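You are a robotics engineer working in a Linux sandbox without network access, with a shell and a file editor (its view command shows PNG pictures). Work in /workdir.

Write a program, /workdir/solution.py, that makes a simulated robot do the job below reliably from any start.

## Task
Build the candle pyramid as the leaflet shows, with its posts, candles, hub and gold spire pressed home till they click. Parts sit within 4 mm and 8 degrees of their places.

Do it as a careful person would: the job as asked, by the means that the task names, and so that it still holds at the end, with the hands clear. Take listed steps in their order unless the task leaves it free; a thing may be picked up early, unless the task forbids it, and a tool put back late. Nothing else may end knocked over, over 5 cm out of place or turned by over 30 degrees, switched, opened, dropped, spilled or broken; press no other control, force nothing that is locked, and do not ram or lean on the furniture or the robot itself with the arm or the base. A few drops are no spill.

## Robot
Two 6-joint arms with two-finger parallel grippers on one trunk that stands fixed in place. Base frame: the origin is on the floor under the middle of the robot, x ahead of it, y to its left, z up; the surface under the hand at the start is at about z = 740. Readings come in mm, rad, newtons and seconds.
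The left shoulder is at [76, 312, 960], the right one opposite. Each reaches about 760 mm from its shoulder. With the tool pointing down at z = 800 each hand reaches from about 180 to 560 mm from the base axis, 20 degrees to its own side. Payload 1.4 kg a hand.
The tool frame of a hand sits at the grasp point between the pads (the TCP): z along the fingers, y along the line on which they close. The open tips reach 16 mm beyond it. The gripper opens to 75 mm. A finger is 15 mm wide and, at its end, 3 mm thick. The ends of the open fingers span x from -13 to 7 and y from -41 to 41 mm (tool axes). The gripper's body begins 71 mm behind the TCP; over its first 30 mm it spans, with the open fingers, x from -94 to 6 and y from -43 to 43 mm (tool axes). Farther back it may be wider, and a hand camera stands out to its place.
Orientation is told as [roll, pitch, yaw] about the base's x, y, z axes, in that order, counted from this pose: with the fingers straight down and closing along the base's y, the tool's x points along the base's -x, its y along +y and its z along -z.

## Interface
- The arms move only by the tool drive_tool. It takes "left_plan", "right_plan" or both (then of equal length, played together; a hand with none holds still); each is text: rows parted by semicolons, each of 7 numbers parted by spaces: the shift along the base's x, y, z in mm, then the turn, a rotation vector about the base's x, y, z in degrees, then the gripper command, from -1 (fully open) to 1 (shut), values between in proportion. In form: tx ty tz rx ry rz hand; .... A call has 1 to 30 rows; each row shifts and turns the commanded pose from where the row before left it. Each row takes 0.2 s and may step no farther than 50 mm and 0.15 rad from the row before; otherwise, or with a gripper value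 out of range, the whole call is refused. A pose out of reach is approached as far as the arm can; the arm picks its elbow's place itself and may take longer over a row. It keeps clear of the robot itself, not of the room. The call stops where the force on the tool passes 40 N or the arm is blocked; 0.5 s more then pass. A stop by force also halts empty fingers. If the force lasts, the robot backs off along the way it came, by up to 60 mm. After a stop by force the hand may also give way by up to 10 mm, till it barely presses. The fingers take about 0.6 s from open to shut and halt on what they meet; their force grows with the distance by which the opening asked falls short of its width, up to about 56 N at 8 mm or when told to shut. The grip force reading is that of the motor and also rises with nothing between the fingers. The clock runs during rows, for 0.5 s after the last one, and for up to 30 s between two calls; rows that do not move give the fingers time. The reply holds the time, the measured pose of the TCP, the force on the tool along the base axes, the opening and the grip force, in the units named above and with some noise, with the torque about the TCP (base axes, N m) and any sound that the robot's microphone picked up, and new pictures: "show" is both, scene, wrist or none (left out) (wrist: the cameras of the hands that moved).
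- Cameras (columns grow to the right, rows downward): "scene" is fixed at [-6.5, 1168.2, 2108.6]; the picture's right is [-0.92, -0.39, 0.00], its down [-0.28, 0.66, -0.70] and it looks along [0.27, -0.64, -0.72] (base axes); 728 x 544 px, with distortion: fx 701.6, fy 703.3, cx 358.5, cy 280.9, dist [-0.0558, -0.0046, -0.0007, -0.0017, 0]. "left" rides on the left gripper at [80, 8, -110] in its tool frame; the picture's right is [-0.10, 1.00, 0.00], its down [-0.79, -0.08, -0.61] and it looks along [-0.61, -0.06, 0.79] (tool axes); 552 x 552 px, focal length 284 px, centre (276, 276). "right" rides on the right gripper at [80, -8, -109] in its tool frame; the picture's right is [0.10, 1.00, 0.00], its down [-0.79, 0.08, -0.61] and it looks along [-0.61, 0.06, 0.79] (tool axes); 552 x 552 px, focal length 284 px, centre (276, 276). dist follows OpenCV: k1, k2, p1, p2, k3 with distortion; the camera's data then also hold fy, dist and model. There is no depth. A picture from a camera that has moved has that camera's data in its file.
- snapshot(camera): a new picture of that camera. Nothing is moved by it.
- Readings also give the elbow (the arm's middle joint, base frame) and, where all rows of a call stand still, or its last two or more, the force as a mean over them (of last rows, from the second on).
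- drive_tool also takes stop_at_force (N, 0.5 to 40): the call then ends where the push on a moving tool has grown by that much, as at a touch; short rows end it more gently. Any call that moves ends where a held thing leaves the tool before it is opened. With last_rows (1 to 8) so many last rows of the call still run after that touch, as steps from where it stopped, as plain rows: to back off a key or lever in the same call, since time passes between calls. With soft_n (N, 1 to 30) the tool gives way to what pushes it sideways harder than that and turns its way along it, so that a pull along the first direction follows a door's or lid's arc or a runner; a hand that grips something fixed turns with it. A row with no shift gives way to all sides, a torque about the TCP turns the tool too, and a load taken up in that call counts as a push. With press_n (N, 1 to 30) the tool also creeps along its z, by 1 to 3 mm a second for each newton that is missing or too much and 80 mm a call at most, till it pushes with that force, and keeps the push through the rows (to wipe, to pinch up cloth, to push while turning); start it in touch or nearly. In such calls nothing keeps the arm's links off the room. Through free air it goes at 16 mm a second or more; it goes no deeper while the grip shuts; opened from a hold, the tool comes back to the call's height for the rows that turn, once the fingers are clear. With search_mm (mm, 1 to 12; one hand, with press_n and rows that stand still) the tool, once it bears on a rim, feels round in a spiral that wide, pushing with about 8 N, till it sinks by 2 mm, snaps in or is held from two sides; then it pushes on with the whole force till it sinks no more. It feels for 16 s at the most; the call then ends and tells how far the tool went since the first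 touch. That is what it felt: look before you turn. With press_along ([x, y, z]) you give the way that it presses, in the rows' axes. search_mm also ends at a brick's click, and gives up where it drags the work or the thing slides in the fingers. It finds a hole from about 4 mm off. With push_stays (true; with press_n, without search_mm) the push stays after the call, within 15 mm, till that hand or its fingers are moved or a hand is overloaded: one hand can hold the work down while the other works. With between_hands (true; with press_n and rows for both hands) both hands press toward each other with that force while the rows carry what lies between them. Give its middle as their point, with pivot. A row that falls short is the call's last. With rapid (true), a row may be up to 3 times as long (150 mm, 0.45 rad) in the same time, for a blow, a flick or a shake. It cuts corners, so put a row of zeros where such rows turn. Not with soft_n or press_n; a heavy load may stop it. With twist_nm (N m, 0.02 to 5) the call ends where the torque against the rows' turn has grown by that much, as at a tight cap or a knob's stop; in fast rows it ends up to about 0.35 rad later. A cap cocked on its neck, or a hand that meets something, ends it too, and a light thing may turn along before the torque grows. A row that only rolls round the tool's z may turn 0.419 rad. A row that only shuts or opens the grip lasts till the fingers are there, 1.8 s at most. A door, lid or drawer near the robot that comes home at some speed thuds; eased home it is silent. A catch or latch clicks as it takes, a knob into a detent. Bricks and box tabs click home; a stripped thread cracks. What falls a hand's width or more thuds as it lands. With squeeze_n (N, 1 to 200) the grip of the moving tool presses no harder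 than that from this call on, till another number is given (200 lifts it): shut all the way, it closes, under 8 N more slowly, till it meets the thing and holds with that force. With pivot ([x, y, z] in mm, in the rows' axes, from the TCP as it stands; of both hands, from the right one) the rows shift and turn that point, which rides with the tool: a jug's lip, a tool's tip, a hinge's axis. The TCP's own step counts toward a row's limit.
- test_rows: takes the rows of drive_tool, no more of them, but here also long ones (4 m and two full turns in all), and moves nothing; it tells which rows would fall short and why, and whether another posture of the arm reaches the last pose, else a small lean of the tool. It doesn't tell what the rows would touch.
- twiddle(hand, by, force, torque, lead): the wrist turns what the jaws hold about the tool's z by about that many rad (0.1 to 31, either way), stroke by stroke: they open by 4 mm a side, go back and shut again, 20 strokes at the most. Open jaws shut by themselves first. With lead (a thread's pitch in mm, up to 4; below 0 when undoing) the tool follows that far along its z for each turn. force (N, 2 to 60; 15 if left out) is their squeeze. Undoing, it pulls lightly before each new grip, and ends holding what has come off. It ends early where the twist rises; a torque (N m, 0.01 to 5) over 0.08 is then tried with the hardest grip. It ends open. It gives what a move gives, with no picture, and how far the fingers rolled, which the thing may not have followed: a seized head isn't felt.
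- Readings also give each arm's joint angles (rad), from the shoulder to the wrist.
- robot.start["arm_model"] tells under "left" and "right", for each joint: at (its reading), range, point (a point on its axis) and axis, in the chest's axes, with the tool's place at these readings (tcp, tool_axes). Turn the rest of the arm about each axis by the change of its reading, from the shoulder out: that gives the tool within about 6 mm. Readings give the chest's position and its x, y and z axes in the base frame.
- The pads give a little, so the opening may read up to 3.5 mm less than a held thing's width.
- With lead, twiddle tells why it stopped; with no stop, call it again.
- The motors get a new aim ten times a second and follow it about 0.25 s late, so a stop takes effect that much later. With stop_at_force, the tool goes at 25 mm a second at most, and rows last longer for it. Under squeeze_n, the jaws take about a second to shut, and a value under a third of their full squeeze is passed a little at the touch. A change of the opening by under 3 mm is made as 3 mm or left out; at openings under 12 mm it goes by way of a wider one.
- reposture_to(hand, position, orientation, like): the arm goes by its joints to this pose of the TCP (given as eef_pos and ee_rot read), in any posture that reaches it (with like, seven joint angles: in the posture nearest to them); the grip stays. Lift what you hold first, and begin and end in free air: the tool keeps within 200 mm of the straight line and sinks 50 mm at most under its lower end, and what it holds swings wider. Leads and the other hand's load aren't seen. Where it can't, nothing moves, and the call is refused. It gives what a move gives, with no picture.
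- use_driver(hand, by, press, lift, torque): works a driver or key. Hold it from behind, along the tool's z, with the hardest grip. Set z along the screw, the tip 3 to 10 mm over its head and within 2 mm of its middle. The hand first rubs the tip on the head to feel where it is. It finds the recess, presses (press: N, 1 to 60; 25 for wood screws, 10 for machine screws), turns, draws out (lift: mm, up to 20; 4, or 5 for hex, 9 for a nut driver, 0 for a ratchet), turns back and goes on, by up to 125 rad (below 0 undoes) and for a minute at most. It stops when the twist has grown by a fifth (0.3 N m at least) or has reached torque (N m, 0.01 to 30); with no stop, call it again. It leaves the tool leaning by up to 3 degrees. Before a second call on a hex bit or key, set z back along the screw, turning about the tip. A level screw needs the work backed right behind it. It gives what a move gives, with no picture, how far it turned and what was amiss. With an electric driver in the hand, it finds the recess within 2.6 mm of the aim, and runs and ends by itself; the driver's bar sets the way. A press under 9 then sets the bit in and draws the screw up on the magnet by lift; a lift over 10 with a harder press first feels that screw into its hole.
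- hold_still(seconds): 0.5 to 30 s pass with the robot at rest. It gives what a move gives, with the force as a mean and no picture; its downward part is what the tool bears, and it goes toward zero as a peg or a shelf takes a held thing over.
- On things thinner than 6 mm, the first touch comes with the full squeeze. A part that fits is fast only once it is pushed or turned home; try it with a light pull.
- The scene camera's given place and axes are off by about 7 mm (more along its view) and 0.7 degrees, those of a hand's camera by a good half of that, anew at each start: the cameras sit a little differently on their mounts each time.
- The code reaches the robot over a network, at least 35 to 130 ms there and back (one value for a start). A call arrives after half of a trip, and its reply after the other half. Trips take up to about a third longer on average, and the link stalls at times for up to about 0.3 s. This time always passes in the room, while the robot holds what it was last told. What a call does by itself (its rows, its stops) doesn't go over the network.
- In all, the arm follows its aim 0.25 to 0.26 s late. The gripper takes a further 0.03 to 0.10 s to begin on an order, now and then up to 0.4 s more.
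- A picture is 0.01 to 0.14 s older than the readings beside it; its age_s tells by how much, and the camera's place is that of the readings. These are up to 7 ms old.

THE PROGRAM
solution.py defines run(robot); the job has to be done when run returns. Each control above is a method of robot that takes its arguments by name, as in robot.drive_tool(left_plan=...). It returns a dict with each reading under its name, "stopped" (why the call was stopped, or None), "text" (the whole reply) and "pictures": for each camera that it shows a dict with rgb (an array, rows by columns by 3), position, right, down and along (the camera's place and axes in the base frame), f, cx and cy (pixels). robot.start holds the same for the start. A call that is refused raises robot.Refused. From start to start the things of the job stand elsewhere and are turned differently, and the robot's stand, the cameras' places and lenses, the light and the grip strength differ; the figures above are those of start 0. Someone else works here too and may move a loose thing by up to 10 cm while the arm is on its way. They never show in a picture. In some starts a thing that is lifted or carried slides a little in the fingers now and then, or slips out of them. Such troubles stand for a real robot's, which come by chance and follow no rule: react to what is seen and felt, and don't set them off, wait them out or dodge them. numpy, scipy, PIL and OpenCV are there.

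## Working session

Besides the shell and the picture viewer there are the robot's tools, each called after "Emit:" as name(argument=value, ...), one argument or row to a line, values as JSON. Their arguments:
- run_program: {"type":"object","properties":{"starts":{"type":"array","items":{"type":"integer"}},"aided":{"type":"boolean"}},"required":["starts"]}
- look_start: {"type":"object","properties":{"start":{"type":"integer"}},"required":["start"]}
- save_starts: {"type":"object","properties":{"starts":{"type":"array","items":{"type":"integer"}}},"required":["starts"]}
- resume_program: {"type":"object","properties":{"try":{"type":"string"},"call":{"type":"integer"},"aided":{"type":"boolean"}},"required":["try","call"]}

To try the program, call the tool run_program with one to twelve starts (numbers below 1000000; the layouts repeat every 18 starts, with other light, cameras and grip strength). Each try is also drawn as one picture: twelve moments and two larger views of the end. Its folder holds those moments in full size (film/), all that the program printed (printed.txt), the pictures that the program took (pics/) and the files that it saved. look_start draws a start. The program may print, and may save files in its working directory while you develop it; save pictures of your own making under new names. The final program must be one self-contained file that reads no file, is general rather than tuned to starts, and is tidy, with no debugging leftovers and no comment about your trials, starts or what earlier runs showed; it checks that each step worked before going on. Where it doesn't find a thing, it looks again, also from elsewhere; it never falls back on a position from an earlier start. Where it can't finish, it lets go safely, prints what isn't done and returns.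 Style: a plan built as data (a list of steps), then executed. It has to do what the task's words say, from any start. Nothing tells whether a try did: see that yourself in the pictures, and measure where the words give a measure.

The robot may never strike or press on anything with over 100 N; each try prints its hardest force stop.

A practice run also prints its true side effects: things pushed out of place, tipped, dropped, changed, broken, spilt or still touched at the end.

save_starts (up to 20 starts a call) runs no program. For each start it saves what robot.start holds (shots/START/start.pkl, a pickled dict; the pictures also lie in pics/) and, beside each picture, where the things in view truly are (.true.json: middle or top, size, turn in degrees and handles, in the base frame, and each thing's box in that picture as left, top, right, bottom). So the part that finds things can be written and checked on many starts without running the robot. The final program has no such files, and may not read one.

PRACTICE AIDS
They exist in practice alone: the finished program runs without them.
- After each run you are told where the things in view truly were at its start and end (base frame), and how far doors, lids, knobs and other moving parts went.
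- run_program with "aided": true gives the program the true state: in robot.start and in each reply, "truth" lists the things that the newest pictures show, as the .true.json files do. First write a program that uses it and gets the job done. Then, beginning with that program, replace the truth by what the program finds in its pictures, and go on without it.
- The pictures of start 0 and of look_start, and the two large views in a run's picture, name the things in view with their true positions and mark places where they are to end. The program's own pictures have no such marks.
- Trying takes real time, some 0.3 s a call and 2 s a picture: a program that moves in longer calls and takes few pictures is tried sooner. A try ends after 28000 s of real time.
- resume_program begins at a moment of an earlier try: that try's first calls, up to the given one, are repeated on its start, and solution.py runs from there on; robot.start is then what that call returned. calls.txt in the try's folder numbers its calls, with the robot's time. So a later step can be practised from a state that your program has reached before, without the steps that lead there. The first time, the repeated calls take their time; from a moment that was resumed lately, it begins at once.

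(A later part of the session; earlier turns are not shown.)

```bash
cd /workdir; cat src/30_view.py src/40_arm.py
```

```text
# ---------------------------------------------------------------- pictures

def colour_space(rgb, cloth):
    """Redness, yellowness and brightness, each as a logarithm and relative to the table cloth."""
    r, g, b = np.moveaxis(np.log((rgb + 10.0) / (cloth + 10.0), dtype=np.float32), -1, 0)
    return np.stack([r - g, g - b, (r + 2 * g + b) / 4], -1)


def likeness(colours, material):
    """The density of these colours on things of that material."""
    total = 0.0
    for weight, mean, width in COLOURS[material]:
        z = (colours - np.float32(mean)) / np.float32(width)
        total = total + float(weight / np.prod(width) / 14) * (1 + np.einsum("...i,...i", z, z) / 6) ** -4.5
    return total


class View:
    """A picture and the lens that took it. The camera's pose is passed in, as it is refined."""

    def __init__(self, picture):
        self.rgb = picture["rgb"].astype(np.float32)
        self.focal = np.array([picture["f"], picture.get("fy", picture["f"])])
        self.centre = np.array([picture["cx"], picture["cy"]]) - 0.5
        self.bend = picture.get("dist", (0.0, 0.0))[:2]
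        self.size = np.array(self.rgb.shape[1::-1])
        u, _, vt = np.linalg.svd(np.c_[picture["right"], picture["down"], picture["along"]])
        self.pose = pose(picture["position"], u @ vt)
        self.cloth = np.array([135.0, 145.0, 150.0], np.float32)
        self.layout = []

    def project(self, points):
        local = (points - self.pose[:3, 3]) @ self.pose[:3, :3]
        flat = local[..., :2] / np.maximum(local[..., 2:], 1.0)
        if self.bend[0]:
            r2 = np.minimum((flat ** 2).sum(-1, keepdims=True), 1.5)
            flat = flat * (1 + self.bend[0] * r2 + self.bend[1] * r2 ** 2)
        return flat * self.focal + self.centre, local[..., 2]

    def inside(self, pixels, margin=2):
        return ((pixels > margin) & (pixels < self.size - 1 - margin)).all(-1)

    def rays(self, pixels):
        flat = (pixels - self.centre) / self.focal
        return np.c_[flat, np.ones(len(flat))] @ self.pose[:3, :3].T

    def sample(self, pixels):
        pixels = pixels.astype(np.float32)
        return cv2.remap(self.rgb, pixels[..., 0], pixels[..., 1], cv2.INTER_CUBIC, borderMode=cv2.BORDER_REPLICATE).clip(0)

    def arrange(self, solids):
        """Notes where each piece of these (solid, pose) pairs falls in the picture."""
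        self.layout = []
        for solid, T in solids:
            pixels, depth = self.project(carry(T, solid.corners))
            low, high = pixels.min(1), pixels.max(1)
            shows = (depth.max(1) > 5) & (high > 0).all(1) & (low < self.size).all(1)
            if shows.any():
                eye = carry(inverse(T), self.pose[:3, 3])
                planes = solid.planes[shows]
                heights = planes[..., :3] @ eye + planes[..., 3]
                normals = planes[..., :3] @ T[:3, :3].T
                self.layout.append((low[shows], high[shows], normals, heights, solid.materials[shows]))
        self.layout = [np.concatenate(column).astype(np.float32) for column in zip(*self.layout)]

    def cast(self, pixels):
        """Depth, material and surface normal of what the model shows at these pixels."""
        rays, eye = self.rays(pixels), self.pose[:3, 3]
        depth = np.where(rays[:, 2] < -1e-3, (TABLE - eye[2]) / np.minimum(rays[:, 2], -1e-3), 1e5)
        spot = eye + rays * depth[:, None]
        on_cloth = (np.abs(spot[:, 0] - 480) < 190) & (np.abs(spot[:, 1]) < 560)
        material, facing = np.where(on_cloth, CLOTH, ROOM), np.tile(UP, (len(rays), 1))
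        if self.layout:
            low, high, normals, heights, materials = self.layout
            u, v = pixels[:, :1], pixels[:, 1:]
            ray, piece = np.nonzero((u > low[:, 0]) & (u < high[:, 0]) & (v > low[:, 1]) & (v < high[:, 1]))
            slope = np.einsum("nkj,nj->nk", normals[piece], rays[ray].astype(np.float32))
            crossing = -heights[piece] / np.where(np.abs(slope) < 1e-7, 1e-7, slope)
            fronts = np.where(slope <= -1e-7, crossing, 0)
            enter, leave = fronts.max(1), np.where(slope > -1e-7, crossing, np.inf).min(1)
            hits = np.flatnonzero((enter < leave) & (enter < depth[ray]))
            hits = hits[np.argsort(-enter[hits])]
            depth[ray[hits]], material[ray[hits]] = enter[hits], materials[piece[hits]]
            facing[ray[hits]] = normals[piece[hits], fronts[hits].argmax(1)]
        return depth, material, facing

    def balance(self):
        """Takes the cloth's colour from where the model shows bare table."""
        grid = np.mgrid[8:self.size[0] - 8:14, 8:self.size[1] - 8:14].reshape(2, -1).T
        colours = self.rgb[grid[:, 1], grid[:, 0]][self.cast(grid.astype(float))[1] == CLOTH]
        colours = colours[(colours[:, 2] > 0.92 * colours[:, 0]) & (colours[:, 1] > 70) & (colours[:, 2] < 235)]
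        if len(colours) > 20:
            self.cloth = np.median(colours, 0)

    def outline(self, solid, T):
        """The solid's visible edge points, their pixels and normals, and the materials on both sides."""
        points, tangents = solid.edges(carry(inverse(T), self.pose[:3, 3]))
        points, tangents = carry(T, points), tangents @ T[:3, :3].T
        pixels, depth = self.project(points)
        along = self.project(points + tangents)[0] - pixels
        keep = self.inside(pixels, 4) & (depth > 20) & (np.linalg.norm(along, axis=1) * depth > 0.2 * self.focal[0])
        keep = np.flatnonzero(keep)
        keep = keep[np.unique((pixels[keep] // 2.5) @ (1, 1000), return_index=True)[1]]
        points, pixels, depth, normals = points[keep], pixels[keep], depth[keep], unit(along[keep])[:, ::-1] * (1, -1)
        near, material, facing = self.cast(np.vstack([pixels + k * normals for k in (-0.6, 0.6, -2.2, 2.2)]))
        near, material, facing = near.reshape(4, -1), material.reshape(4, -1), facing.reshape(4, -1, 3)
        shows, plain = material[0] != material[1], material[:2] == material[2:]
        if solid.angular:
            shows |= (facing[0] * facing[1]).sum(1) < 0.5
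            plain &= (facing[:2] * facing[2:]).sum(2) > 0.7
        keep = shows & plain.all(0) & (np.abs(near[:2].min(0) - depth) < 2.5 + 0.012 * depth)
        return points[keep], pixels[keep], normals[keep], material[:2, keep].T

    def edge_scores(self, pixels, normals, materials, reach):
        """How much each spot along each normal, in half pixels, looks like the expected edge."""
        offsets = np.arange(-reach - 3, reach + 3.1, 0.5)
        line = pixels[:, None] + offsets[:, None] * normals[:, None]
        aside = 0.7 * normals[:, None, ::-1] * (1, -1)
        rgb = (self.sample(line + aside) + self.sample(line - aside)) / 2
        colours = colour_space(rgb, self.cloth)
        like = np.empty((2,) + colours.shape[:2], np.float32)
        for side in (0, 1):
            for material in np.unique(materials[:, side]):
                rows = materials[:, side] == material
                like[side, rows] = likeness(colours[rows], material)
        share = like / (like + like[::-1] * (materials[:, :1] != materials[:, 1:]) + 0.01)
        count = len(offsets) - 12
        before = sum(share[0, :, k:k + count] for k in (0, 1, 2, 3)) / 4
        after = sum(share[1, :, k:k + count] for k in (9, 10, 11, 12)) / 4
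        step = np.linalg.norm(rgb[:, 2:] - rgb[:, :-2], axis=-1)
        left, middle, right = (step[:, k:k + count] for k in (4, 5, 6))
        crest = (middle >= left) & (middle > right)
        exact = offsets[6:-6] + 0.25 * (right - left) / np.maximum(2 * middle - left - right, 1e-3) * crest
        return exact, crest * before * after * middle / (middle + 10)

    def edge_jacobian(self, points, normals):
        """Pixels that each edge point goes along its normal for a mm along each base axis."""
        local = (points - self.pose[:3, 3]) @ self.pose[:3, :3]
        scaled = normals * self.focal / local[:, 2:]
        return np.c_[scaled, -(scaled * local[:, :2]).sum(1) / local[:, 2]] @ self.pose[:3, :3].T


def pick_edges(offsets, scores, expected, spread):
    """For each line the likeliest edge near the expected offset, and how far to trust it."""
    odds = scores / (1 + ((offsets - expected[:, None]) / spread[:, None]) ** 2 / 3) ** 2
    best = odds.argmax(1)
    rows = np.arange(len(best))
    return offsets[rows, best], odds[rows, best] / (odds.sum(1) + 0.08)



# ---------------------------------------------------------------- arms

JOINTS = [0, 1, 3, 4, 5, 6]
UPRIGHT = np.array([0, 0, 90, 0, 90, 0]) * DEG
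STIFFNESS = np.array([80, 80, 80, 14, 10, 10]) * 1e3            # N mm per rad
FRICTION = np.array([3.7, 9.5, 13, 12.5, 7, 6.5]) * 1e-3        # by how much a joint stays behind its command
SCATTER = np.array([2.5, 3.7, 5.3, 5.3, 3, 2.6]) * 1e-3         # and how much that differs from move to move
SHOULDER = np.eye(6)[1]
SHIFT_AND_TURN = np.repeat([1.0, 2.5e-3, 0.0], [3, 3, 6])
OPENING = 75.0
DRIFT = np.repeat([0.8, 0.2 * DEG], 3)
ARM_ERRORS = np.concatenate([DRIFT, [0.012] * 6, [0.06] * 3, [7] * 3, [0.01] * 3, [0.002] * 6])


class Arm:
    """An arm's kinematics and readings, and how far its tool truly lies from where it is read.

    That error is a sum of: a drift, joint offsets, turns of the tool about the wrist's axes,
    a shift and a turn in the base frame, and the play in each joint.
    """

    def __init__(self, name, start):
        model, chest = start["arm_model"][name], np.array(start["chest position"])
        self.name = name
        self.zero, self.limits = np.array(model["at"])[JOINTS], np.array(model["range"])[JOINTS]
        self.pivots, self.axes = np.array(model["point"])[JOINTS] + chest, unit(np.array(model["axis"])[JOINTS])
        u, _, vt = np.linalg.svd(np.array(model["tool_axes"]).T)
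        self.zero_tool = pose(model["tcp"] + chest, u @ vt)
        tool, jacobian, (foot, shoulder, elbow, wrist, swivel, roll) = self.forward(UPRIGHT)
        self.signs = np.sign(jacobian[3:].sum(0))
        self.foot, self.shoulder = foot[:2], complex(shoulder[0] - foot[0], shoulder[2])
        self.upper, self.fore = complex(*(elbow - shoulder)[::2]), complex(*(wrist - elbow)[::2])
        self.link = swivel[0] - wrist[0]
        self.hand = carry(inverse(tool), (swivel[0], roll[1], roll[2]))
        self.errors, self.states = np.zeros(len(ARM_ERRORS)), None
        self.play, self.friction = np.zeros(6), FRICTION
        self.doubt = np.diag(np.r_[np.zeros(6), [1.2e-3] * 6] ** 2)
        self.opening, self.load = OPENING, None
        self.read = self.angles = None
        self.take(start)
        self.halt()

    def forward(self, angles):
        """The tool's pose, its Jacobian and the joints' places."""
        T, pivots, axes = np.eye(4), [], []
        for pivot, axis, angle in zip(self.pivots, self.axes, angles - self.zero):
            pivots.append(carry(T, pivot))
            axes.append(T[:3, :3] @ axis)
            R = turn(axis * angle)
            T = T @ pose(pivot - R @ pivot, R)
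        T = T @ self.zero_tool
        return T, np.vstack([np.cross(axes, T[:3, 3] - pivots).T, np.transpose(axes)]), pivots

    def solve(self, T):
        """Joint angles for one or many tool poses; the elbow is straight where they are too far."""
        x, z = T[..., :3, 0], T[..., :3, 2]
        centre = T[..., :3, 3] + T[..., :3, :3] @ self.hand
        out = centre[..., 0] - self.foot[0] + 1j * (centre[..., 1] - self.foot[1])
        along, side = ((v[..., 0] + 1j * v[..., 1]) / out * abs(out) for v in (z, x))
        link = along.real + 1j * z[..., 2]
        link = link / np.maximum(abs(link), 1e-9)
        reach = abs(out) + 1j * centre[..., 2] - self.link * link - self.shoulder
        a, b = abs(self.upper), abs(self.fore)
        bend = np.arccos(np.clip((abs(reach) ** 2 - a * a - b * b) / (2 * a * b), -1, 1))
        upper = np.angle(reach) - np.angle(a + b * np.exp(-1j * bend))
        shoulder = np.angle(self.upper) - upper
        elbow = np.angle(self.fore) - (upper - bend) - shoulder
        swivel = np.arcsin(np.clip(along.imag, -1, 1))
        level = (side.real + 1j * x[..., 2]) / link
        roll = np.arctan2(side.imag * np.cos(swivel) - level.real * np.sin(swivel), -level.imag)
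        wrist = wrap(-np.angle(link) - shoulder - elbow)
        return UPRIGHT + self.signs * np.stack([np.angle(out), shoulder, elbow, wrist, swivel, roll], -1)

    def slack(self, angles):
        """How far the nearest joint is from its stop, or the elbow from being too straight to steer."""
        stops = np.minimum(angles - self.limits[:, 0], self.limits[:, 1] - angles).min(-1)
        return np.minimum(stops, (angles[..., 2] - 0.75) / 2)

    def trail(self, angles):
        """Reading less command after each joint has gone down, and up. The shoulder rubs more, the more it bears."""
        levers = self.forward(angles)[1][2]
        sag = 0.004 * SHOULDER - levers / STIFFNESS * (self.load.kind.weight if self.load else 0)
        friction = self.friction + SHOULDER * 2.3e-5 * (abs(levers) - 340)
        return np.array([sag + friction, sag - friction])

    def halt(self):
        """The robot has set its command to about where the arm is."""
        self.command = self.angles
        self.doubt += np.diag((6 * SHIFT_AND_TURN) ** 2)

    def learn(self, run):
        """Corrects the command as it is believed to be, and the friction, by where a free move has ended."""
        went = abs(run) > 0.004
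        H = np.hstack([np.linalg.inv(self.forward(self.angles)[1]), -np.diag(np.sign(run))])
        miss = (self.angles - self.command - np.choose(run > 0, self.trail(self.angles)))[went]
        self.doubt += np.diag((0.18 * SHIFT_AND_TURN) ** 2)
        variance = H[went] @ self.doubt @ H[went].T + np.diag((SCATTER * (1 + 0.5 * (abs(run).max() > 0.3)))[went] ** 2)
        surprise = max(1, miss @ np.linalg.solve(variance, miss) / 20)
        gain = self.doubt @ H[went].T @ np.linalg.inv(variance * surprise)
        change = gain @ miss
        self.doubt -= gain @ H[went] @ self.doubt
        self.command, self.friction = self.command + H[:, :6] @ change[:6], self.friction + change[6:]

    def take(self, reply):
        """Notes the readings, and returns how far the joints have moved."""
        roll, pitch, yaw = reply[self.name + "_ee_rot"]
        self.read = tool_at(reply[self.name + "_eef_pos"], pitch, yaw, roll)
        self.gap = reply[self.name + "_finger_gap"]
        self.force = np.array(reply.get(self.name + "_mean force", reply[self.name + "_ft_force"]))
        angles = self.solve(self.read)
        change = angles - (angles if self.angles is None else self.angles)
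        self.angles, self.play = angles, np.clip(self.play + change * (abs(change) > 0.002) / 0.005, -1, 1)
        self.effects = self.error_effects(angles)
        return np.linalg.norm(change)

    def error_effects(self, angles):
        jacobian = self.forward(angles)[1]
        turns = np.vstack([np.zeros((3, 3)), jacobian[3:, 3:]])
        return np.hstack([np.eye(6), jacobian, turns, np.eye(6), jacobian * self.play])

    def pose(self):
        return moved(self.read, self.effects @ self.errors)

    def twist(self, size):
        H = np.zeros((6, size))
        H[:, self.states] = adjoint(pose(self.pose()[:3, 3])) @ self.effects
        return H

    def angles_for(self, T):
        """The joint readings at which the tool truly has this pose."""
        angles = self.solve(moved(T, -self.effects @ self.errors))
        for _ in range(2):
            angles = self.solve(moved(T, -self.error_effects(angles) @ self.errors))
        return angles

    def pose_at(self, angles):
        return moved(self.forward(angles)[0], self.error_effects(angles) @ self.errors)
```

```bash
cd /workdir; cat src/50_world.py src/55_find.py src/60_sight.py
```

```text
# ---------------------------------------------------------------- what is known of the world

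def spread(shift, tilt, height=None, spin=None):
    """Standard deviations of a pose: mm sideways and in height, degrees of tilt and of spin."""
    return np.array([shift, shift, shift if height is None else height,
                     tilt * DEG, tilt * DEG, (tilt if spin is None else spin) * DEG])


JITTER = spread(0.15, 0.15)         # by how much one picture misjudges a part, however many edges it shows
EDGE_NOISE, SIZE_NOISE = 0.6, 0.7   # pixels: of one edge point, and of a part's apparent size


class Body:
    """A solid with a pose on its parent: an arm, another body, or the room."""

    def __init__(self, solid, parent=None, local=np.eye(4), kind=None):
        self.solid, self.parent, self.local, self.kind = solid, parent, local, kind
        self.states, self.seat, self.found = None, None, parent is not None
        self.stock = parent, local

    def pose(self):
        return self.local if self.parent is None else self.parent.pose() @ self.local

    def chain(self):
        """This body and the bodies that it rests on."""
        return [self] + (self.parent.chain() if isinstance(self.parent, Body) else [])

    def twist(self, size):
        """The small motion of this body, about the base frame's origin, for each error in the filter."""
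        H = np.zeros((6, size)) if self.parent is None else self.parent.twist(size)
        if self.states is not None:
            T = self.pose()
            H[:, self.states] += adjoint(pose(T[:3, 3], T[:3, :3] @ self.local[:3, :3].T))
        return H


class World:
    """The places of all parts and the errors of the arms and their cameras, with their joint covariance."""

    def __init__(self, start):
        self.covariance = np.zeros((0, 0))
        self.arms = {name: Arm(name, start) for name in HANDS}
        self.bodies, self.kit = [], []
        self.clicks = 0     # how many click fits are home, by their sounds
        for name, arm in self.arms.items():
            arm.states = self.grow(ARM_ERRORS)
            arm.camera = self.add(Body(None, arm, inverse(arm.read) @ View(start["pictures"][name]).pose))
            self.loosen(arm.camera, spread(3.5, 0.4))
            arm.fingers = [Body(finger, arm) for finger in FINGERS]
            arm.palm = Body(PALM, arm)
        self.take(start)
        for kind in LOOSE:
            thing = self.add(Body(kind.solid, kind=kind))
            self.kit.append(thing)
            for member, local in RACKS.get(kind, ()):
                self.kit.append(self.add(Body(member.solid, thing, local, member)))
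                self.loosen(self.kit[-1], spread(0.4, 1.5, 0.3))

    @property
    def parts(self):
        return [body for body in self.kit if body.chain()[-1].found]

    def all(self, kind):
        return [body for body in self.kit if body.kind is kind]

    def family(self, body):
        return [other for other in self.kit if body in other.chain()]

    def grow(self, deviations):
        size = len(self.covariance)
        self.covariance = np.pad(self.covariance, (0, len(deviations)))
        self.covariance[size:, size:] = np.diag(np.square(deviations))
        return slice(size, len(self.covariance))

    def add(self, body):
        body.states = self.grow(np.zeros(6))
        self.bodies.append(body)
        return body

    def loosen(self, body, deviations, about=None):
        """Makes a body's pose less certain; it may turn about a point of its parent."""
        A = adjoint(pose((0, 0, 0) if about is None else about - body.local[:3, 3]))
        self.covariance[body.states, body.states] += A @ np.diag(deviations ** 2) @ A.T

    def put(self, body, parent, T, deviations, twist=None):
        """The body is now at about the pose T and rides on this parent.

        What was known of its place is forgotten, unless the twist tells with which errors it goes.
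        """
        size = len(self.covariance)
        body.parent, body.local, body.found = parent, T if parent is None else inverse(parent.pose()) @ T, True
        link = np.eye(size)
        link[body.states] = 0
        if twist is not None:
            frame = pose(T[:3, 3], T[:3, :3] @ body.local[:3, :3].T)
            link[body.states] = adjoint(inverse(frame)) @ (twist - (0 if parent is None else parent.twist(size)))
        self.covariance = link @ self.covariance @ link.T
        self.loosen(body, deviations)

    def lose(self, body):
        """Nothing is known of where this body is, but that it was last here."""
        self.put(body, None, body.pose(), np.zeros(6))
        body.found, body.seat = False, None

    def hand_over(self, body, parent, deviations):
        self.put(body, parent, body.pose(), deviations, body.twist(len(self.covariance)))

    def put_as_seen(self, body, T, view):
        """Puts a body on the table where a picture shows it, and so with that camera's errors."""
        ray, follow = T[:3, 3] - view.pose[:3, 3], np.diag([1.0, 1, 1, 0, 0, 1])
        follow[:3, :3] -= np.outer(ray, UP) / ray[2]
        twist = adjoint(pose(T[:3, 3])) @ follow @ adjoint(pose(-T[:3, 3])) @ view.arm.camera.twist(len(self.covariance))
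        lies = T[2, 2] < 0.9
        self.put(body, None, T, spread(5, 4 if lies else 0.05, 1 if lies else 0.05, 6), twist)

    def listen(self, reply):
        heard = reply["text"].partition("heard")[2]
        self.clicks += heard.count("snap") + heard.count("click") - heard.count("pop")

    def take(self, reply):
        for arm in self.arms.values():
            way = arm.take(reply)
            if way > 0.003:
                drift, keep = slice(arm.states.start, arm.states.start + 6), np.exp(-0.02 - way / 0.6)
                arm.errors[:6] *= keep
                self.covariance[drift] *= keep
                self.covariance[:, drift] *= keep
                self.covariance[drift, drift] += np.diag(DRIFT ** 2) * (1 - keep ** 2) * (1 if arm.angles[2] > 0.9 else 25)
            for side, finger in zip((1, -1), arm.fingers):
                finger.local = at(0, side * arm.gap / 2, 0)

    def save(self):
        places = [(body.parent, body.local, body.found) for body in self.bodies]
        return self.covariance.copy(), [arm.errors.copy() for arm in self.arms.values()], places

    def restore(self, saved):
        self.covariance = saved[0].copy()
        for arm, errors in zip(self.arms.values(), saved[1]):
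            arm.errors = errors.copy()
        for body, place in zip(self.bodies, saved[2]):
            body.parent, body.local, body.found = place

    def correct(self, change):
        for arm in self.arms.values():
            arm.errors = arm.errors + change[arm.states]
        for body in self.bodies:
            if change[body.states].any():
                body.local = moved(body.local, change[body.states])

    def arrange(self, view):
        grippers = [body for arm in self.arms.values() for body in arm.fingers + [arm.palm]]
        view.pose = view.arm.camera.pose()
        view.arrange([(body.solid, body.pose()) for body in self.parts + grippers])

    def fit(self, view, bodies):
        """Refines everything by the edges of these bodies in the picture. Returns how well each one matches."""
        size = len(self.covariance)
        total, quality, doubt = np.zeros(size), {}, None
        for narrowing in (1, 0.35, 0.1, 0):
            self.arrange(view)
            view.balance()
            camera = view.arm.camera.twist(size)
            seen, H, lines, jitter = [], [], [], []
            for body in bodies:
                T = body.pose()
                points, pixels, normals, materials = view.outline(body.solid, T)
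                if len(points) >= 10:
                    slope = view.edge_jacobian(points, normals)
                    seen.append(body)
                    H.append(adjoint(pose(-T[:3, 3])) @ (body.twist(size) - camera))
                    lines.append((np.c_[slope, np.cross(points - T[:3, 3], slope)], pixels, normals, materials))
                    ray = np.r_[points.mean(0) - view.pose[:3, 3], 0, 0, 0] * SIZE_NOISE / np.linalg.norm(pixels.std(0))
                    jitter.append(np.diag(JITTER ** 2) + np.outer(ray, ray))
            if not seen:
                return {}
            H = np.vstack(H)
            doubt = H @ self.covariance @ H.T + block_diag(*jitter)
            blocks = [slice(6 * k, 6 * k + 6) for k in range(len(seen))]
            edges = []
            for block, (J, pixels, normals, materials) in zip(blocks, lines):
                blur = np.clip(narrowing * np.sqrt(np.einsum("ni,ij,nj", J, doubt[block, block], J) / len(J)), 0.8, 22)
                edges.append((J, blur, *view.edge_scores(pixels, normals, materials, round(2.5 * blur) + 3 + round(4 * narrowing))))
            shift = np.zeros(len(H))
            for cooling in np.geomspace(1.5, 0.25, 6):
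                information, pull = np.zeros_like(doubt), np.zeros(len(H))
                for body, block, (J, blur, offsets, scores) in zip(seen, blocks, edges):
                    width = max(cooling * (blur + 2 * narrowing), EDGE_NOISE)
                    found, trust = pick_edges(offsets, scores, J @ shift[block], np.full(len(J), width))
                    weighted = J.T * trust / width ** 2 / max(1, len(J) / 40) ** 0.5
                    information[block, block], pull[block] = weighted @ J, weighted @ found
                    quality[body] = trust.mean(), len(J)
                gain = np.linalg.inv(np.eye(len(H)) + information @ doubt)
                step = gain @ (pull + information @ H @ total)
                shift = doubt @ step - H @ total
            change = self.covariance @ H.T @ step - total
            self.correct(change)
            total += change
        spill = self.covariance @ H.T
        self.covariance -= spill @ gain @ information @ spill.T
        self.covariance = (self.covariance + self.covariance.T) / 2
        self.arrange(view)
        return {body: quality[body] for body in seen}


def unexplained(view):
    """At every second pixel, how much likelier its colour is on each material than on what the model shows."""
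    rgb = cv2.GaussianBlur(view.rgb, (0, 0), 0.6)[::2, ::2]
    colours = colour_space(rgb, view.cloth)
    pixels = np.mgrid[0:view.size[0]:2, 0:view.size[1]:2].T.astype(float)
    shown = np.hstack([view.cast(row.reshape(-1, 2))[1] for row in np.array_split(pixels, 8)]).reshape(rgb.shape[:2])
    shown[shown == ROOM] = CLOTH
    like = {material: likeness(colours, material) + 0.03 for material in range(CLOTH, GRIPPER + 1)}
    near = {material: cv2.dilate(np.uint8(shown == material), np.ones((5, 5))) for material in np.unique(shown)}
    known = np.max([like[material] * near[material] for material in near], 0)
    hidden = near.get(GRIPPER, 0)
    return {material: np.float32(np.clip(np.log(like[material] / known), -2, 2) * (1 - hidden)) for material in like}


def candidates(view, gains, solids, rests):
    """Poses on the table at which these (solid, pose) pairs would explain the picture, the best first."""
    eye, layout = view.pose[:3, 3], view.layout
    materials = np.concatenate([solid.materials for solid, _ in solids])
    skin = np.vstack([carry(T, solid.skin[::7]) for solid, T in solids])
    promise = np.max([gains[material] for material in set(materials) - {HOLE, STEEL}], 0)

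    def on_table(pixels, height):
        rays = view.rays(pixels)
        return eye + rays * ((TABLE + height - eye[2]) / np.minimum(rays[:, 2:], -0.15))

    height = np.mean([carry(rest, skin)[:, 2].mean() for rest in rests])
    spots = on_table(2.0 * np.argwhere(cv2.erode(promise, np.ones((2, 2))) > 1)[:, ::-1], height)
    spots = spots[(abs(spots[:, 0] - 480) < 290) & (abs(spots[:, 1]) < 620) & (np.linalg.norm(spots - eye, axis=1) < 3 * (eye[2] - TABLE))]
    cell = max(40, np.ptp(skin, axis=0).max() / 2.5)
    _, members, counts = np.unique(spots[:, :2] // cell, axis=0, return_inverse=True, return_counts=True)
    found = []
    for index in np.flatnonzero(counts >= 5):
        spot = spots[members == index].mean(0)
        for rest in rests:
            T = shifted(rest, np.r_[spot[:2] - carry(rest, skin)[:, :2].mean(0), TABLE])
            pixels, depth = view.project(carry(T, skin))
            if depth.min() < 60:
                continue
            low, high = np.int32(pixels.min(0) // 2 - 5), np.int32(pixels.max(0) // 2 + 6)
            view.arrange([(solid, T @ local) for solid, local in solids])
            grid = np.mgrid[low[0]:high[0], low[1]:high[1]].T
            shown = view.cast(2.0 * grid.reshape(-1, 2))[1].reshape(grid.shape[:2])
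            body = np.uint8(shown > CLOTH)
            rim = cv2.dilate(body, np.ones((5, 5))) - cv2.dilate(body, np.ones((3, 3)))
            play = int(0.4 * cell * view.focal[0] / depth.mean()) + 2
            size, corner = tuple(high - low + 2 * play), np.float32([[1, 0, play - low[0]], [0, 1, play - low[1]]])
            layers = [(gains[material], shown == material) for material in np.unique(shown[body > 0])]
            layers.append((-promise.clip(0) * float(min(2, 0.7 * body.sum() / max(rim.sum(), 1))), rim))
            score = sum(cv2.matchTemplate(cv2.warpAffine(gain, corner, size), np.float32(mask), cv2.TM_CCORR)
                        for gain, mask in layers) / max(body.sum(), 12)
            _, best, _, place = cv2.minMaxLoc(score)
            middle = pixels.mean(0, keepdims=True)
            shift = on_table(middle + 2 * (np.array(place) - play), height) - on_table(middle, height)
            found.append((best, shifted(T, shift[0] * (1, 1, 0))))
    view.layout = layout
    return sorted((pair for pair in found if pair[0] > 0.35), key=lambda pair: -pair[0])


# ---------------------------------------------------------------- seeing

class Trouble(Exception):
    """Something went wrong that a new look, above all at the suspect, and another try may mend."""

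    def __init__(self, text, suspect=None):
        super().__init__(text)
        self.suspect = suspect


SEEN, SURE, FOUND = 0.3, 0.45, 0.56     # shares of a model's edges that the picture bears out
PINCH = np.array([0.0, 0.0, 10.0])      # the point of the tool about which a held part may swing
SWINGS = np.array([0, 12, -12, 24, -24, 36, -36, 48, -48]) * DEG


def standing(kind):
    """The poses in which a thing may stand on the table at the origin."""
    yaws = np.arange(-45, 46, 9) if kind in RACKS else np.arange(0, max(kind.period / DEG, 1), 12)
    return [at(0, 0, 0, yaw * DEG) for yaw in (yaws if kind not in (HUB, TURNTABLE) else [0])]


def lying(kind):
    """The poses in which a round thing may lie on its side."""
    skin, tilts = kind.solid.skin, [turn((0, angle * DEG, 0)) for angle in range(80, 110)]
    R = min(tilts, key=lambda R: np.mean(skin @ R[2]) - np.min(skin @ R[2]))
    return [at(0, 0, -np.min(skin @ R[2]), yaw * DEG) @ pose(R=R) for yaw in range(0, 360, 12)]


def alike(kind, T, near):
    """The pose T, turned about its axis to the like one that is nearest to another pose."""
    R = T[:3, :3].T @ near[:3, :3]
    spin = np.arctan2(R[1, 0] - R[0, 1], R[0, 0] + R[1, 1])
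    return T @ at(0, 0, 0, spin - (wrap(spin, kind.period) if kind.period else 0))


def merit(quality, bodies):
    """The share of these bodies' edges that matched, and how many edge points show."""
    pairs = np.array([quality[body] for body in bodies if body in quality]).reshape(-1, 2)
    return pairs[:, 0] @ pairs[:, 1] / max(pairs[:, 1].sum(), 1), pairs[:, 1].sum()


class Sight:
    """Keeps the world up to date with the hand cameras' pictures."""

    def __init__(self, robot, world):
        self.robot, self.world = robot, world
        self.quality = {}
        self.spun = None

    def picture(self, arm):
        reply = self.robot.snapshot(camera=arm.name)
        self.world.listen(reply)
        view = View(reply["pictures"][arm.name])
        view.arm = arm
        return view

    def calibrate(self, arm):
        """Finds from the fingers' edges how the camera sits on its mount."""
        view = self.picture(arm)
        for _ in range(2):
            self.world.fit(view, arm.fingers)

    def refine(self, view):
        """Fits all parts to the picture, without heeding those that do not match it."""
        world = self.world
        saved = world.save()
        self.quality = world.fit(view, world.parts)
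        good = [body for body, (share, _) in self.quality.items() if share > SEEN]
        if len(good) < len(self.quality):
            world.restore(saved)
            self.quality.update(world.fit(view, good))

    def look(self, arm, *needed):
        """Takes a picture. What is not where it was is sought in it; the needed things have to show."""
        world, view = self.world, self.picture(arm)
        for body in world.parts:
            if body.parent is None:
                world.loosen(body, spread(0.1, 0, 0, 0.05))
        saved = world.save()
        self.refine(view)
        if self.spun and abs(spin := self.best_spin(view, self.spun, 45 * DEG)) > 3 * DEG:
            local = self.spun.local @ at(0, 0, 0, spin)
            world.restore(saved)
            self.spun.local = local
            self.refine(view)
        self.spun = None
        for body in [body for body in world.parts if body.parent is None or body in needed]:
            share, count = merit(self.quality, [body])
            if share < SURE and count >= (10 if body in needed else 40):
                self.mend(view, body)
        for body in needed:
            if merit(self.quality, [body])[0] < SEEN:
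                raise Trouble(f"the {body.kind.name} does not show where it should", body)
        return view

    def mend(self, view, body):
        """Tries whether a body that matches poorly has slipped a little, has swung in the fingers, or has been moved."""
        world, family = self.world, self.world.family(body)
        saved, before = world.save(), merit(self.quality, family)[0]
        for swing in SWINGS if body is view.arm.load else SWINGS[:1]:
            body.local = pose(PINCH, turn((0, swing, 0))) @ pose(-PINCH) @ body.local
            world.loosen(body, spread(6, 0, 0, 4) if body.parent is None else spread(3, 4))
            if merit(world.fit(view, family), family)[0] > max(FOUND, before + 0.1):
                self.refine(view)
                return
            world.restore(saved)
        if body.parent is None and before < SEEN and body.pose()[2, 2] > 0.9:
            old = body.pose()
            rests = [at(0, 0, 0, heading(old) + k * 9 * DEG) for k in range(-5, 6)] if len(family) > 1 else standing(body.kind)
            self.locate(view, body, rests, within=140)

    def locate(self, view, body, rests, within=np.inf):
        """Seeks a thing that rests on the table in one of these ways, and returns whether it was found."""
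        world, old, found = self.world, body.pose(), body.found
        solids = [(member.solid, inverse(old) @ member.pose()) for member in world.family(body)]
        body.found = False
        world.arrange(view)
        view.balance()
        body.found, guesses = found, []
        for _, T in candidates(view, unexplained(view), solids, rests):
            new = all(np.linalg.norm(gap_between(T, other) * (1, 1, 1, 40, 40, 40)) > 14 for other in guesses)
            if new and 220 < T[0, 3] < 740 and abs(T[1, 3]) < 600 and np.linalg.norm(gap_between(T, old)[:2]) < within:
                guesses.append(T)
        return self.confirm(view, body, None, [alike(body.kind, T, old) for T in guesses[:4]])

    def confirm(self, view, body, host, guesses):
        """Puts a thing at that one of some rough poses, on a host or on the table, which the picture bears out."""
        world, family = self.world, self.world.family(body)
        saved, best = world.save(), (FOUND, None)
        for T in guesses:
            world.put(body, host, T, spread(2.5, 4)) if host else world.put_as_seen(body, T, view)
            world.fit(view, family)
            if body.kind in (HUB, TURNTABLE) and len(family) == 1:
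                body.local = body.local @ at(0, 0, 0, self.best_spin(view, body, body.kind.period / 2))
                world.loosen(body, spread(0, 0, 0, 3))
            share, count = merit(world.fit(view, family), family)
            if share > best[0] and count >= 14:
                best = share, world.save()
            world.restore(saved)
        if best[1]:
            world.restore(best[1])
            self.refine(view)
        return bool(best[1])

    def match(self, view, bodies):
        """The share of these bodies' edges that the picture shows just where they are thought to be."""
        self.world.arrange(view)
        trusts = [0.0]
        for body in bodies:
            _, pixels, normals, materials = view.outline(body.solid, body.pose())
            if len(pixels):
                offsets, scores = view.edge_scores(pixels, normals, materials, 4)
                trusts += list(pick_edges(offsets, scores, np.zeros(len(pixels)), np.full(len(pixels), 1.5))[1])
        return np.mean(trusts)

    def best_spin(self, view, body, limit):
        """The turn of a body about its axis with which its pegs, slots and load match the picture best."""
        local, family = body.local, self.world.family(body)
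        spins, matches = np.arange(-limit, limit + 0.01, 5 * DEG), []
        for spin in spins:
            body.local = local @ at(0, 0, 0, spin)
            matches.append(self.match(view, family) - 0.01 * abs(spin))
        body.local = local
        self.world.arrange(view)
        return spins[np.argmax(matches)]
```

```bash
cd /workdir; cat src/65_moves.py src/70_grips.py src/75_seat.py
```

```text
# ---------------------------------------------------------------- moving

RUN_UP = 0.011
FLEX = 0.2                              # mm per newton
GREATEST_LAG = np.array([120, 0.34])    # shift and turn of the tool behind its command, short of counting as blocked


def gripper_points(opening):
    """Points on the fingers and on the rest of the gripper, in the tool's frame."""
    fingers = [finger.skin[::3] + (0, side * opening / 2, 0) for side, finger in zip((1, -1), FINGERS)]
    return np.vstack(fingers), np.vstack([PALM.skin, CAMERA.skin])


class Obstacles:
    """The table, the robot's front and the surfaces of some (solid, pose) pairs."""

    def __init__(self, solids):
        self.tree = cKDTree(np.vstack([carry(T, solid.skin) for solid, T in solids] + [np.zeros((1, 3))]))

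    def clearance(self, points, enough=25.0):
        x, _, z = points.T
        front = np.maximum(x - 150, np.minimum(z - 842, x - 112))
        return min(self.tree.query(points, distance_upper_bound=enough)[0].min(), z.min() - TABLE, front.min(), enough)


def placed(bodies):
    return [(body.solid, body.pose()) for body in bodies]


class Moves:
    """Drives the arms. Friction leaves each joint short of its command, so commands lead by as much."""

    def __init__(self, robot, world):
        self.robot, self.world = robot, world

    def send(self, arm, commands):
        """Plays a list of joint commands, one row each, or more where a step is too long."""
        rows, last, grip = [], arm.forward(arm.command)[0], 1 - 2 * arm.opening / OPENING
        for command in commands:
            T = arm.forward(command)[0]
            step = gap_between(last, T)
            count = int(max(np.linalg.norm(step[:3]) / 48, np.linalg.norm(step[3:]) / 0.145)) + 1
            rows += [" ".join(f"{x:.4f}" for x in (*step[:3] / count, *step[3:] / count / DEG, grip))] * count
            last = T
        for first in range(0, len(rows), 30):
            reply = self.robot.drive_tool(**{arm.name + "_plan": ";".join(rows[first:first + 30])})
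            self.world.take(reply)
            self.world.listen(reply)
            if reply["stopped"] or "out of reach" in reply["text"]:
                arm.halt()
                raise Trouble(f"the {arm.name} arm stopped short")
        arm.command = commands[-1]

    def glide(self, arm, path, stride=40.0, free=True):
        """Goes through these joint readings. In free air it learns by how much the joints trail."""
        commands, last, run, trail = [arm.command], arm.angles, np.zeros(6), arm.trail(path[-1])
        for goal in path:
            way = goal - last
            moving = abs(way) > 0.0008
            run = np.where(moving & (way * run < 0), 0, run) + way * moving
            lead = np.choose(run > 0, trail)
            length = np.linalg.norm(gap_between(arm.forward(last)[0], arm.forward(goal)[0])[:3])
            count = int(max(length, 350 * abs(way).max()) / stride) + 1
            for k in range(0 if len(commands) == 1 else 1, count + 1):
                commands.append(np.where(run != 0, last + way * k / count - lead, commands[-1]))
            last = goal
        self.send(arm, commands[1:] + commands[-1:])
        if free and abs(arm.angles - last).max() > 0.08:
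            raise Trouble(f"the {arm.name} arm did not get there")
        if free:
            arm.learn(run)

    def line(self, arm, *goals, stride=15.0, free=True):
        """Goes along straight lines through these true poses of the tool."""
        path, T = [], arm.pose()
        for goal in goals:
            step = gap_between(T, goal)
            count = int(max(np.linalg.norm(step[:3]), 150 * np.linalg.norm(step[3:])) / stride) + 1
            path += [arm.angles_for(moved(T, step * (k + 1) / count)) for k in range(count)]
            T = goal
        if arm.slack(np.array(path)).min() < -0.1:
            raise Trouble(f"the {arm.name} arm does not reach")
        self.glide(arm, path, 1.5 * stride, free)

    def rise(self, arm, height):
        self.line(arm, shifted(arm.pose(), UP * height))

    def retreat(self, arm, height):
        """Goes up, and as much toward the arm's foot as it has to."""
        inward = np.r_[unit(arm.foot - arm.pose()[:2, 3]), 0]
        goals = [shifted(arm.pose(), height * way) for way in (UP, UP + 0.5 * inward, 0.6 * UP + inward, 0.5 * UP, 0.1 * UP)]
        slacks = [min(arm.slack(arm.angles_for(goal)), 0.05) for goal in goals]
        self.line(arm, goals[np.argmax(slacks)], free=False)

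    def swoop(self, arm, goal, height):
        """Comes straight down to the goal from a height. Joints that hardly share in that get a run-up before."""
        low, middle, high = (arm.angles_for(shifted(goal, UP * level)) for level in (0, height, height + 6))
        idle = abs(low - middle) < 0.005
        low[idle] = middle[idle] = (0.65 * low + 0.35 * middle)[idle]
        start = middle - np.where(low < middle, -1, 1) * np.maximum(abs(high - middle), RUN_UP)
        lift = [arm.angles_for(shifted(arm.pose(), UP * 0.8 * height))] if arm.pose()[2, 3] < goal[2, 3] + 0.6 * height else []
        self.glide(arm, lift + [start, middle, low], 7.0)

    def settle(self, arm, goal, tolerances):
        """Comes down anew till the tool rests near the goal. Returns how far off it stays, in tolerances."""
        for attempt in range(4):
            miss = np.linalg.norm(gap_between(goal, arm.pose())[:3] / tolerances)
            if miss < 1 or attempt == 3:
                return miss
            self.swoop(arm, goal, 10)

    def bear(self, arm, angles, force, point):
        """The command with which the arm, held at these readings, pushes with a force at a point of the tool."""
        T, jacobian, _ = arm.forward(angles)
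        torque = jacobian.T @ np.r_[force, np.cross(T[:3, :3] @ point, force)]
        give, (down, up) = torque / STIFFNESS, arm.trail(angles)
        share = np.clip(0.5 + give / (down - up), 0, 1)
        give /= max(1, *np.linalg.norm((jacobian @ give).reshape(2, 3), axis=1) / GREATEST_LAG)
        return angles + give - share * up - (1 - share) * down

    def ramp(self, arm, *commands):
        """Goes through these commands in small steps, and rests at the last."""
        rows = [arm.command]
        for command in commands:
            rows += list(np.linspace(rows[-1], command, int(abs(command - rows[-1]).max() / 0.025) + 2)[1:])
        self.send(arm, rows[1:] + rows[-1:])

    def push(self, arm, force, point):
        """Presses straight down where the tool is. Something has to bear it."""
        with suppress(Trouble):
            self.ramp(arm, self.bear(arm, arm.angles, -UP * force, point))

    def relax(self, arm):
        """Stops pushing. Under load the readings lie deeper than the tool does."""
        angles = arm.angles_for(shifted(arm.pose(), UP * FLEX * np.clip(arm.force[2] - 2, 0, 25)))
        with suppress(Trouble):
            self.ramp(arm, self.bear(arm, angles, np.zeros(3), np.zeros(3)))

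    def coax(self, arm, point, depth):
        """Leans straight down, which slides a part down a chamfer, and then aims that much deeper."""
        lean, drop = (arm.angles_for(shifted(arm.pose(), -UP * way)) for way in (1, depth))
        lean = self.bear(arm, lean, -UP * 3.0, point)
        self.ramp(arm, lean, lean, self.bear(arm, drop, -UP * 0.4, point))

    def grip(self, arm, opening):
        arm.opening = min(opening, OPENING)
        self.send(arm, [arm.command])

    def travel(self, arm, goal):
        """Goes to a pose by the shortest of some arched ways that keeps clear of everything."""
        world = self.world
        other = world.arms[OTHER_HAND[arm.name]]
        things = [body for body in world.parts if body is not arm.load] + other.fingers + [other.palm]
        obstacles = Obstacles(placed(things) + [(CAMERA, other.pose())])
        cloud = np.vstack(gripper_points(max(arm.opening, arm.gap)))[::2]
        if arm.load:
            cloud = np.vstack([cloud, carry(arm.load.local, arm.load.solid.skin[::3])])
        ends = (arm.pose(), goal)
        room = [obstacles.clearance(carry(T, cloud)) for T in ends]
        farthest = max(LEAFLET, *(beyond(carry(T, cloud)) for T in ends)) + 5

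        def arch(T, height):
            inward = np.r_[unit(arm.foot - T[:2, 3]), 0]
            levels = sorted({0, min(height, 70), height})
            return [arm.angles_for(shifted(T, UP * level + inward * 0.7 * max(0, level - 70))) for level in levels]

        def shortfall(path):
            worst = 0.0
            for a, b in zip(path, path[1:]):
                for angles in np.linspace(a, b, int(abs(b - a).max() / 0.04) + 2)[1:]:
                    T = arm.pose_at(angles)
                    points = carry(T, cloud)
                    need = min(24, *(r - 2 + 0.25 * np.linalg.norm((T - end)[:3, 3]) for r, end in zip(room, ends)))
                    worst = max(worst, need - obstacles.clearance(points), beyond(points) - farthest)
                    if worst > 12:
                        return worst
            return worst

        ups, downs = ([arch(T, height) for height in (0, 35, 70, 120, 180, 240)] for T in ends)
        paths = [np.array(up + down[::-1]) for up in ups for down in downs]
        paths = [path for path in paths if arm.slack(path[1:]).min() > -0.02]
        best = (12, None)
        for path in sorted(paths, key=lambda path: np.linalg.norm(np.diff(path, axis=0), axis=1).sum()):
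            best = min(best, (shortfall(path), path), key=lambda pair: pair[0])
            if best[0] <= 0:
                break
        if best[1] is None:
            raise Trouble(f"the {arm.name} arm finds no clear way")
        self.glide(arm, best[1][1:])


LEAFLET = 650.0


def beyond(points):
    """How far the points reach toward the leaflet, which leans back behind the work."""
    return np.max(points[:, 0] - 0.25 * (points[:, 2] - TABLE) - 2 * np.maximum(abs(points[:, 1] + 100) - 300, 0))


# ---------------------------------------------------------------- choosing grips

PITCHES = np.array([15, 22, 30, 37, 44, 50, 56, 62]) * DEG
LOWEST_CORNER = np.array([6.5, 0.0, 16.0])
AWKWARD = 9.0       # the cost of a move from which on another way is sought


@cache
def grips(kind):
    """Tool poses in a part's frame, by hold and pitch and then by heading, and a cost for each."""
    tools, costs = [], []
    for rank, (forward, height) in enumerate(kind.holds):
        for pitch in PITCHES:
            tool = tool_at((forward - 1, 0, height), -pitch) @ pose(-LOWEST_CORNER)
            foot = carry(inverse(tool), -UP * 10) - (80, 0, -110)
            aslant = np.arccos(unit(foot) @ (-0.61, 0, 0.79))
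            tools.append([at(0, 0, 0, np.pi * (2 * k / kind.headings + (forward < 0))) @ tool for k in range(kind.headings)])
            costs.append(0.2 * rank + 0.4 * ((pitch - 35 * DEG) / (25 * DEG)) ** 2 + lack(-aslant, -32 * DEG, 12 * DEG))
    return np.array(tools), np.array(costs)


def lack(value, enough, scale):
    return (np.maximum(enough - value, 0) / scale) ** 2


def hover_height(kind, T, tool):
    """How far over its grip the hand has to be for the fingertips to clear the part."""
    return max(45.0, carry(T, kind.solid.skin)[:, 2].max() - tool[2, 3] + 36)


class Access:
    """The cost for an arm of each grip on a part that has the pose T. Collisions are checked on demand."""

    def __init__(self, arm, kind, T, obstacles, margin, choices=None):
        self.pose, self.obstacles, self.own = T, obstacles, Obstacles([(kind.solid, T)])
        self.grips, costs = choices or grips(kind)
        self.fingers, self.body = gripper_points(min(kind.width + 2 * margin, OPENING))
        error = arm.effects @ arm.errors
        tools = pose(-error[:3]) @ T @ self.grips
        tools[..., :3, :3] = turn(-error[3:]) @ tools[..., :3, :3]
        angles, over = arm.solve(tools), arm.solve(pose(UP * 70) @ tools @ pose(R=turn((0, kind.lean, 0))))
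        slack = np.minimum(arm.slack(angles), arm.slack(over) + 0.04)
        self.cost = costs[:, None] + 2 * lack(slack, 0.3, 0.25) + 0.6 * (angles[..., 4] - np.pi / 2) ** 2 + 0.2 * angles[..., 5] ** 2
        self.cost += AWKWARD * (T[2, 3] > TABLE + 50) * (-self.grips[..., 2, 2] > np.cos(kind.pitch))
        self.cost[(slack < 0.06) | (tools[..., 2, 2] > -0.2)] = np.inf
        self.checked = np.zeros(self.cost.shape, bool)

    def check(self, index):
        if self.checked[index]:
            return
        self.checked[index] = True
        tool = self.pose @ self.grips[index]
        fingers, body = carry(tool, self.fingers), carry(tool, self.body)
        near = self.obstacles.clearance(np.vstack([fingers + UP * lift for lift in (0, 8, 20)]), 8)
        far = near > 0.8 and min(self.own.clearance(body) + 4, *(self.obstacles.clearance(body + UP * lift) for lift in (0, 25, 50)))
        self.cost[index] += np.inf if far < 7 else lack(near, 7, 5) + 2 * lack(far, 22, 14)

    def best(self):
        while True:
            index = np.unravel_index(self.cost.argmin(), self.cost.shape)
            if self.checked[index] or self.cost[index] == np.inf:
                return self.cost[index], self.grips[index]
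            self.check(index)


def best_grip(pick, place, period, bound=np.inf):
    """The cost of the cheapest grip that suits both ends, and that grip. From the bound on, a cost counts as endless."""
    rows, headings = pick.cost.shape
    stride = max(1, round(headings * period / (2 * np.pi)))
    while True:
        alike = place.cost.reshape(rows, -1, stride)
        total = pick.cost + np.tile(alike.min(1), headings // stride)
        row, side = np.unravel_index(total.argmin(), total.shape)
        other = alike[row, :, side % stride].argmin() * stride + side % stride
        if total.min() >= bound:
            return np.inf, None
        if pick.checked[row, side] and place.checked[row, other]:
            return total.min(), pick.grips[row, side]
        place.check((row, other))
        if place.cost[row, other] < np.inf:
            pick.check((row, side))


# ---------------------------------------------------------------- setting a held part in its seat

SPOTS = np.mgrid[-6:6.1:0.3, -5.1:5.2:0.3].reshape(2, -1).T     # outward from the arm's foot, and sideways
PRESS = (7, 12, 16, 20, 25, 30)                                 # newtons
TOUCHES = 20


class Seating:
    """The held part, and the seat on the host that it is to go into."""

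    def __init__(self, builder, arm, host, seat):
        self.moves, self.builder, self.arm, self.host, self.seat = builder.moves, builder, arm, host, seat
        self.part, self.kind = arm.load, arm.load.kind
        # From a rim: how far over it the part waits, how far under it a touch is aimed, and from where on it is in.
        self.hover, self.dip, self.past = (2.5, 4.0, 1.6) if self.kind.gentle else (1.8, 5.5, 2.7)
        T = host.pose() @ seat
        x, y = unit(T[:2, 0] if self.kind.lean else T[:2, 3] - arm.foot)
        self.outward = np.array([[x, -y], [y, x]])

    def goal(self, height, aside=(0, 0)):
        """The tool's pose that holds the part over its seat."""
        T = shifted(self.host.pose() @ self.seat, np.r_[self.outward @ aside, height])
        return self.tipped(T, self.kind.lean)

    def tipped(self, T, angle):
        """The tool's pose when the part has the pose T and is then tipped about its foot."""
        return T @ pose(self.kind.foot, turn((0, angle, 0))) @ pose(-self.kind.foot) @ inverse(self.part.local)

    def offset(self):
        """Where the part's foot is from its seat: outward, sideways and up."""
        way = carry(self.part.pose(), self.kind.foot) - carry(self.host.pose() @ self.seat, self.kind.foot)
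        return np.r_[way[:2] @ self.outward, way[2]]

    def foot(self):
        return carry(self.part.local, self.kind.foot)

    def look(self):
        self.builder.look_at_load(self.arm, self.host)

    def caught(self, starts):
        """For each place of touching down, the chance of dropping into a seat that lies at each spot.

        An arm that is held up on its way down slides outward, so a touch on a firm host sweeps a short line.
        """
        way, (middle, half) = SPOTS - np.reshape(starts, (-1, 1, 2)), (0.3, 1.0) if self.kind.gentle else (1.2, 1.9)
        return 0.8 * np.exp(-((way[..., 0] - middle) / half) ** 4 - (way[..., 1] / self.kind.play) ** 2)

    def insert(self):
        planned = self.goal(0)
        self.moves.travel(self.arm, self.goal(self.kind.rims[0] + 24))
        self.look()
        if np.linalg.norm(gap_between(planned, self.goal(0))[:2]) > 25:
            raise Trouble(f"the {self.host.kind.name} has been moved")
        for rim, floor, stroke in zip(self.kind.rims, (*np.add(self.kind.rims[1:], 2), -1), (11, 6)):
            self.enter(rim, floor, stroke)

    def enter(self, rim, floor, stroke):
        """Touches down where the seat is likeliest, given the pictures and the misses, till the part is past the rim."""
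        sight = unit(self.arm.camera.pose()[:2, 2]) @ self.outward
        belief = (1 + ((SPOTS @ sight / 1.1) ** 2 + (SPOTS @ (-sight[1], sight[0]) / 0.6) ** 2) / 4) ** -3
        for _ in range(TOUCHES):
            chances = self.caught(SPOTS) @ belief
            for patience in (0.7, 0.55, 0.3, 0):
                self.moves.swoop(self.arm, self.goal(rim + self.hover, SPOTS[chances.argmax()]), stroke)
                self.look()
                sweep = self.caught(self.offset()[:2])[0]
                if sweep @ belief > patience * chances.max() or self.offset()[2] < rim - 3:
                    break
            self.lower(rim - self.dip)
            if self.offset()[2] > rim - 3.5 and not self.kind.gentle:
                self.moves.coax(self.arm, self.foot(), 5)
            self.builder.shake(self.host)
            if self.offset()[2] < rim - self.past:
                if self.kind.lean:
                    self.moves.line(self.arm, self.tipped(shifted(self.part.pose(), -UP * 3), -self.kind.lean), stride=3, free=False)
                self.sink(floor)
                if self.offset()[2] < rim - 4.5:
                    return
            belief *= 1 - sweep
        raise Trouble(f"the {self.kind.name} does not go into its seat")

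    def lower(self, height, back=0.0):
        way = self.offset()[2] - height
        if way > 0:
            goal = shifted(self.arm.pose(), -np.r_[self.outward[:, 0] * back, way])
            self.moves.line(self.arm, goal, stride=2 + way / 12, free=False)

    def sink(self, floor):
        """Lowers the part till it is down or is held up; by short stages, if it must not be dragged aside."""
        first, stalls = self.offset(), 0
        for _ in range(8):
            out, _, height = self.offset()
            if height < floor + 2.5 or stalls > self.kind.gentle:
                return
            self.lower(max(floor, height - (5.5 if self.kind.gentle else 99)), np.clip(out - first[0], -1, 1))
            stalls = stalls + 1 if self.offset()[2] > height - 1.2 else 0

    def bottom_out(self):
        """Works the part down to the bottom. One that has to click is pressed harder till it does."""
        kind, world, height = self.kind, self.builder.world, np.inf
        clicks = world.clicks
        while not kind.gentle and 1.5 + 2 * kind.click < self.offset()[2] < height - 0.3:
            height = self.offset()[2]
            self.moves.coax(self.arm, self.foot(), min(height + 3, 9))
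        if not kind.click and self.offset()[2] > (1.5 if kind.gentle else -np.inf):
            self.moves.push(self.arm, 3, self.foot())
        for force in PRESS if kind.click else ():
            *aside, height = self.offset()
            if world.clicks > clicks or height > 4 + force / 3 or np.linalg.norm(aside) > 7 + force / 2:
                return
            self.moves.push(self.arm, force, self.foot())
```

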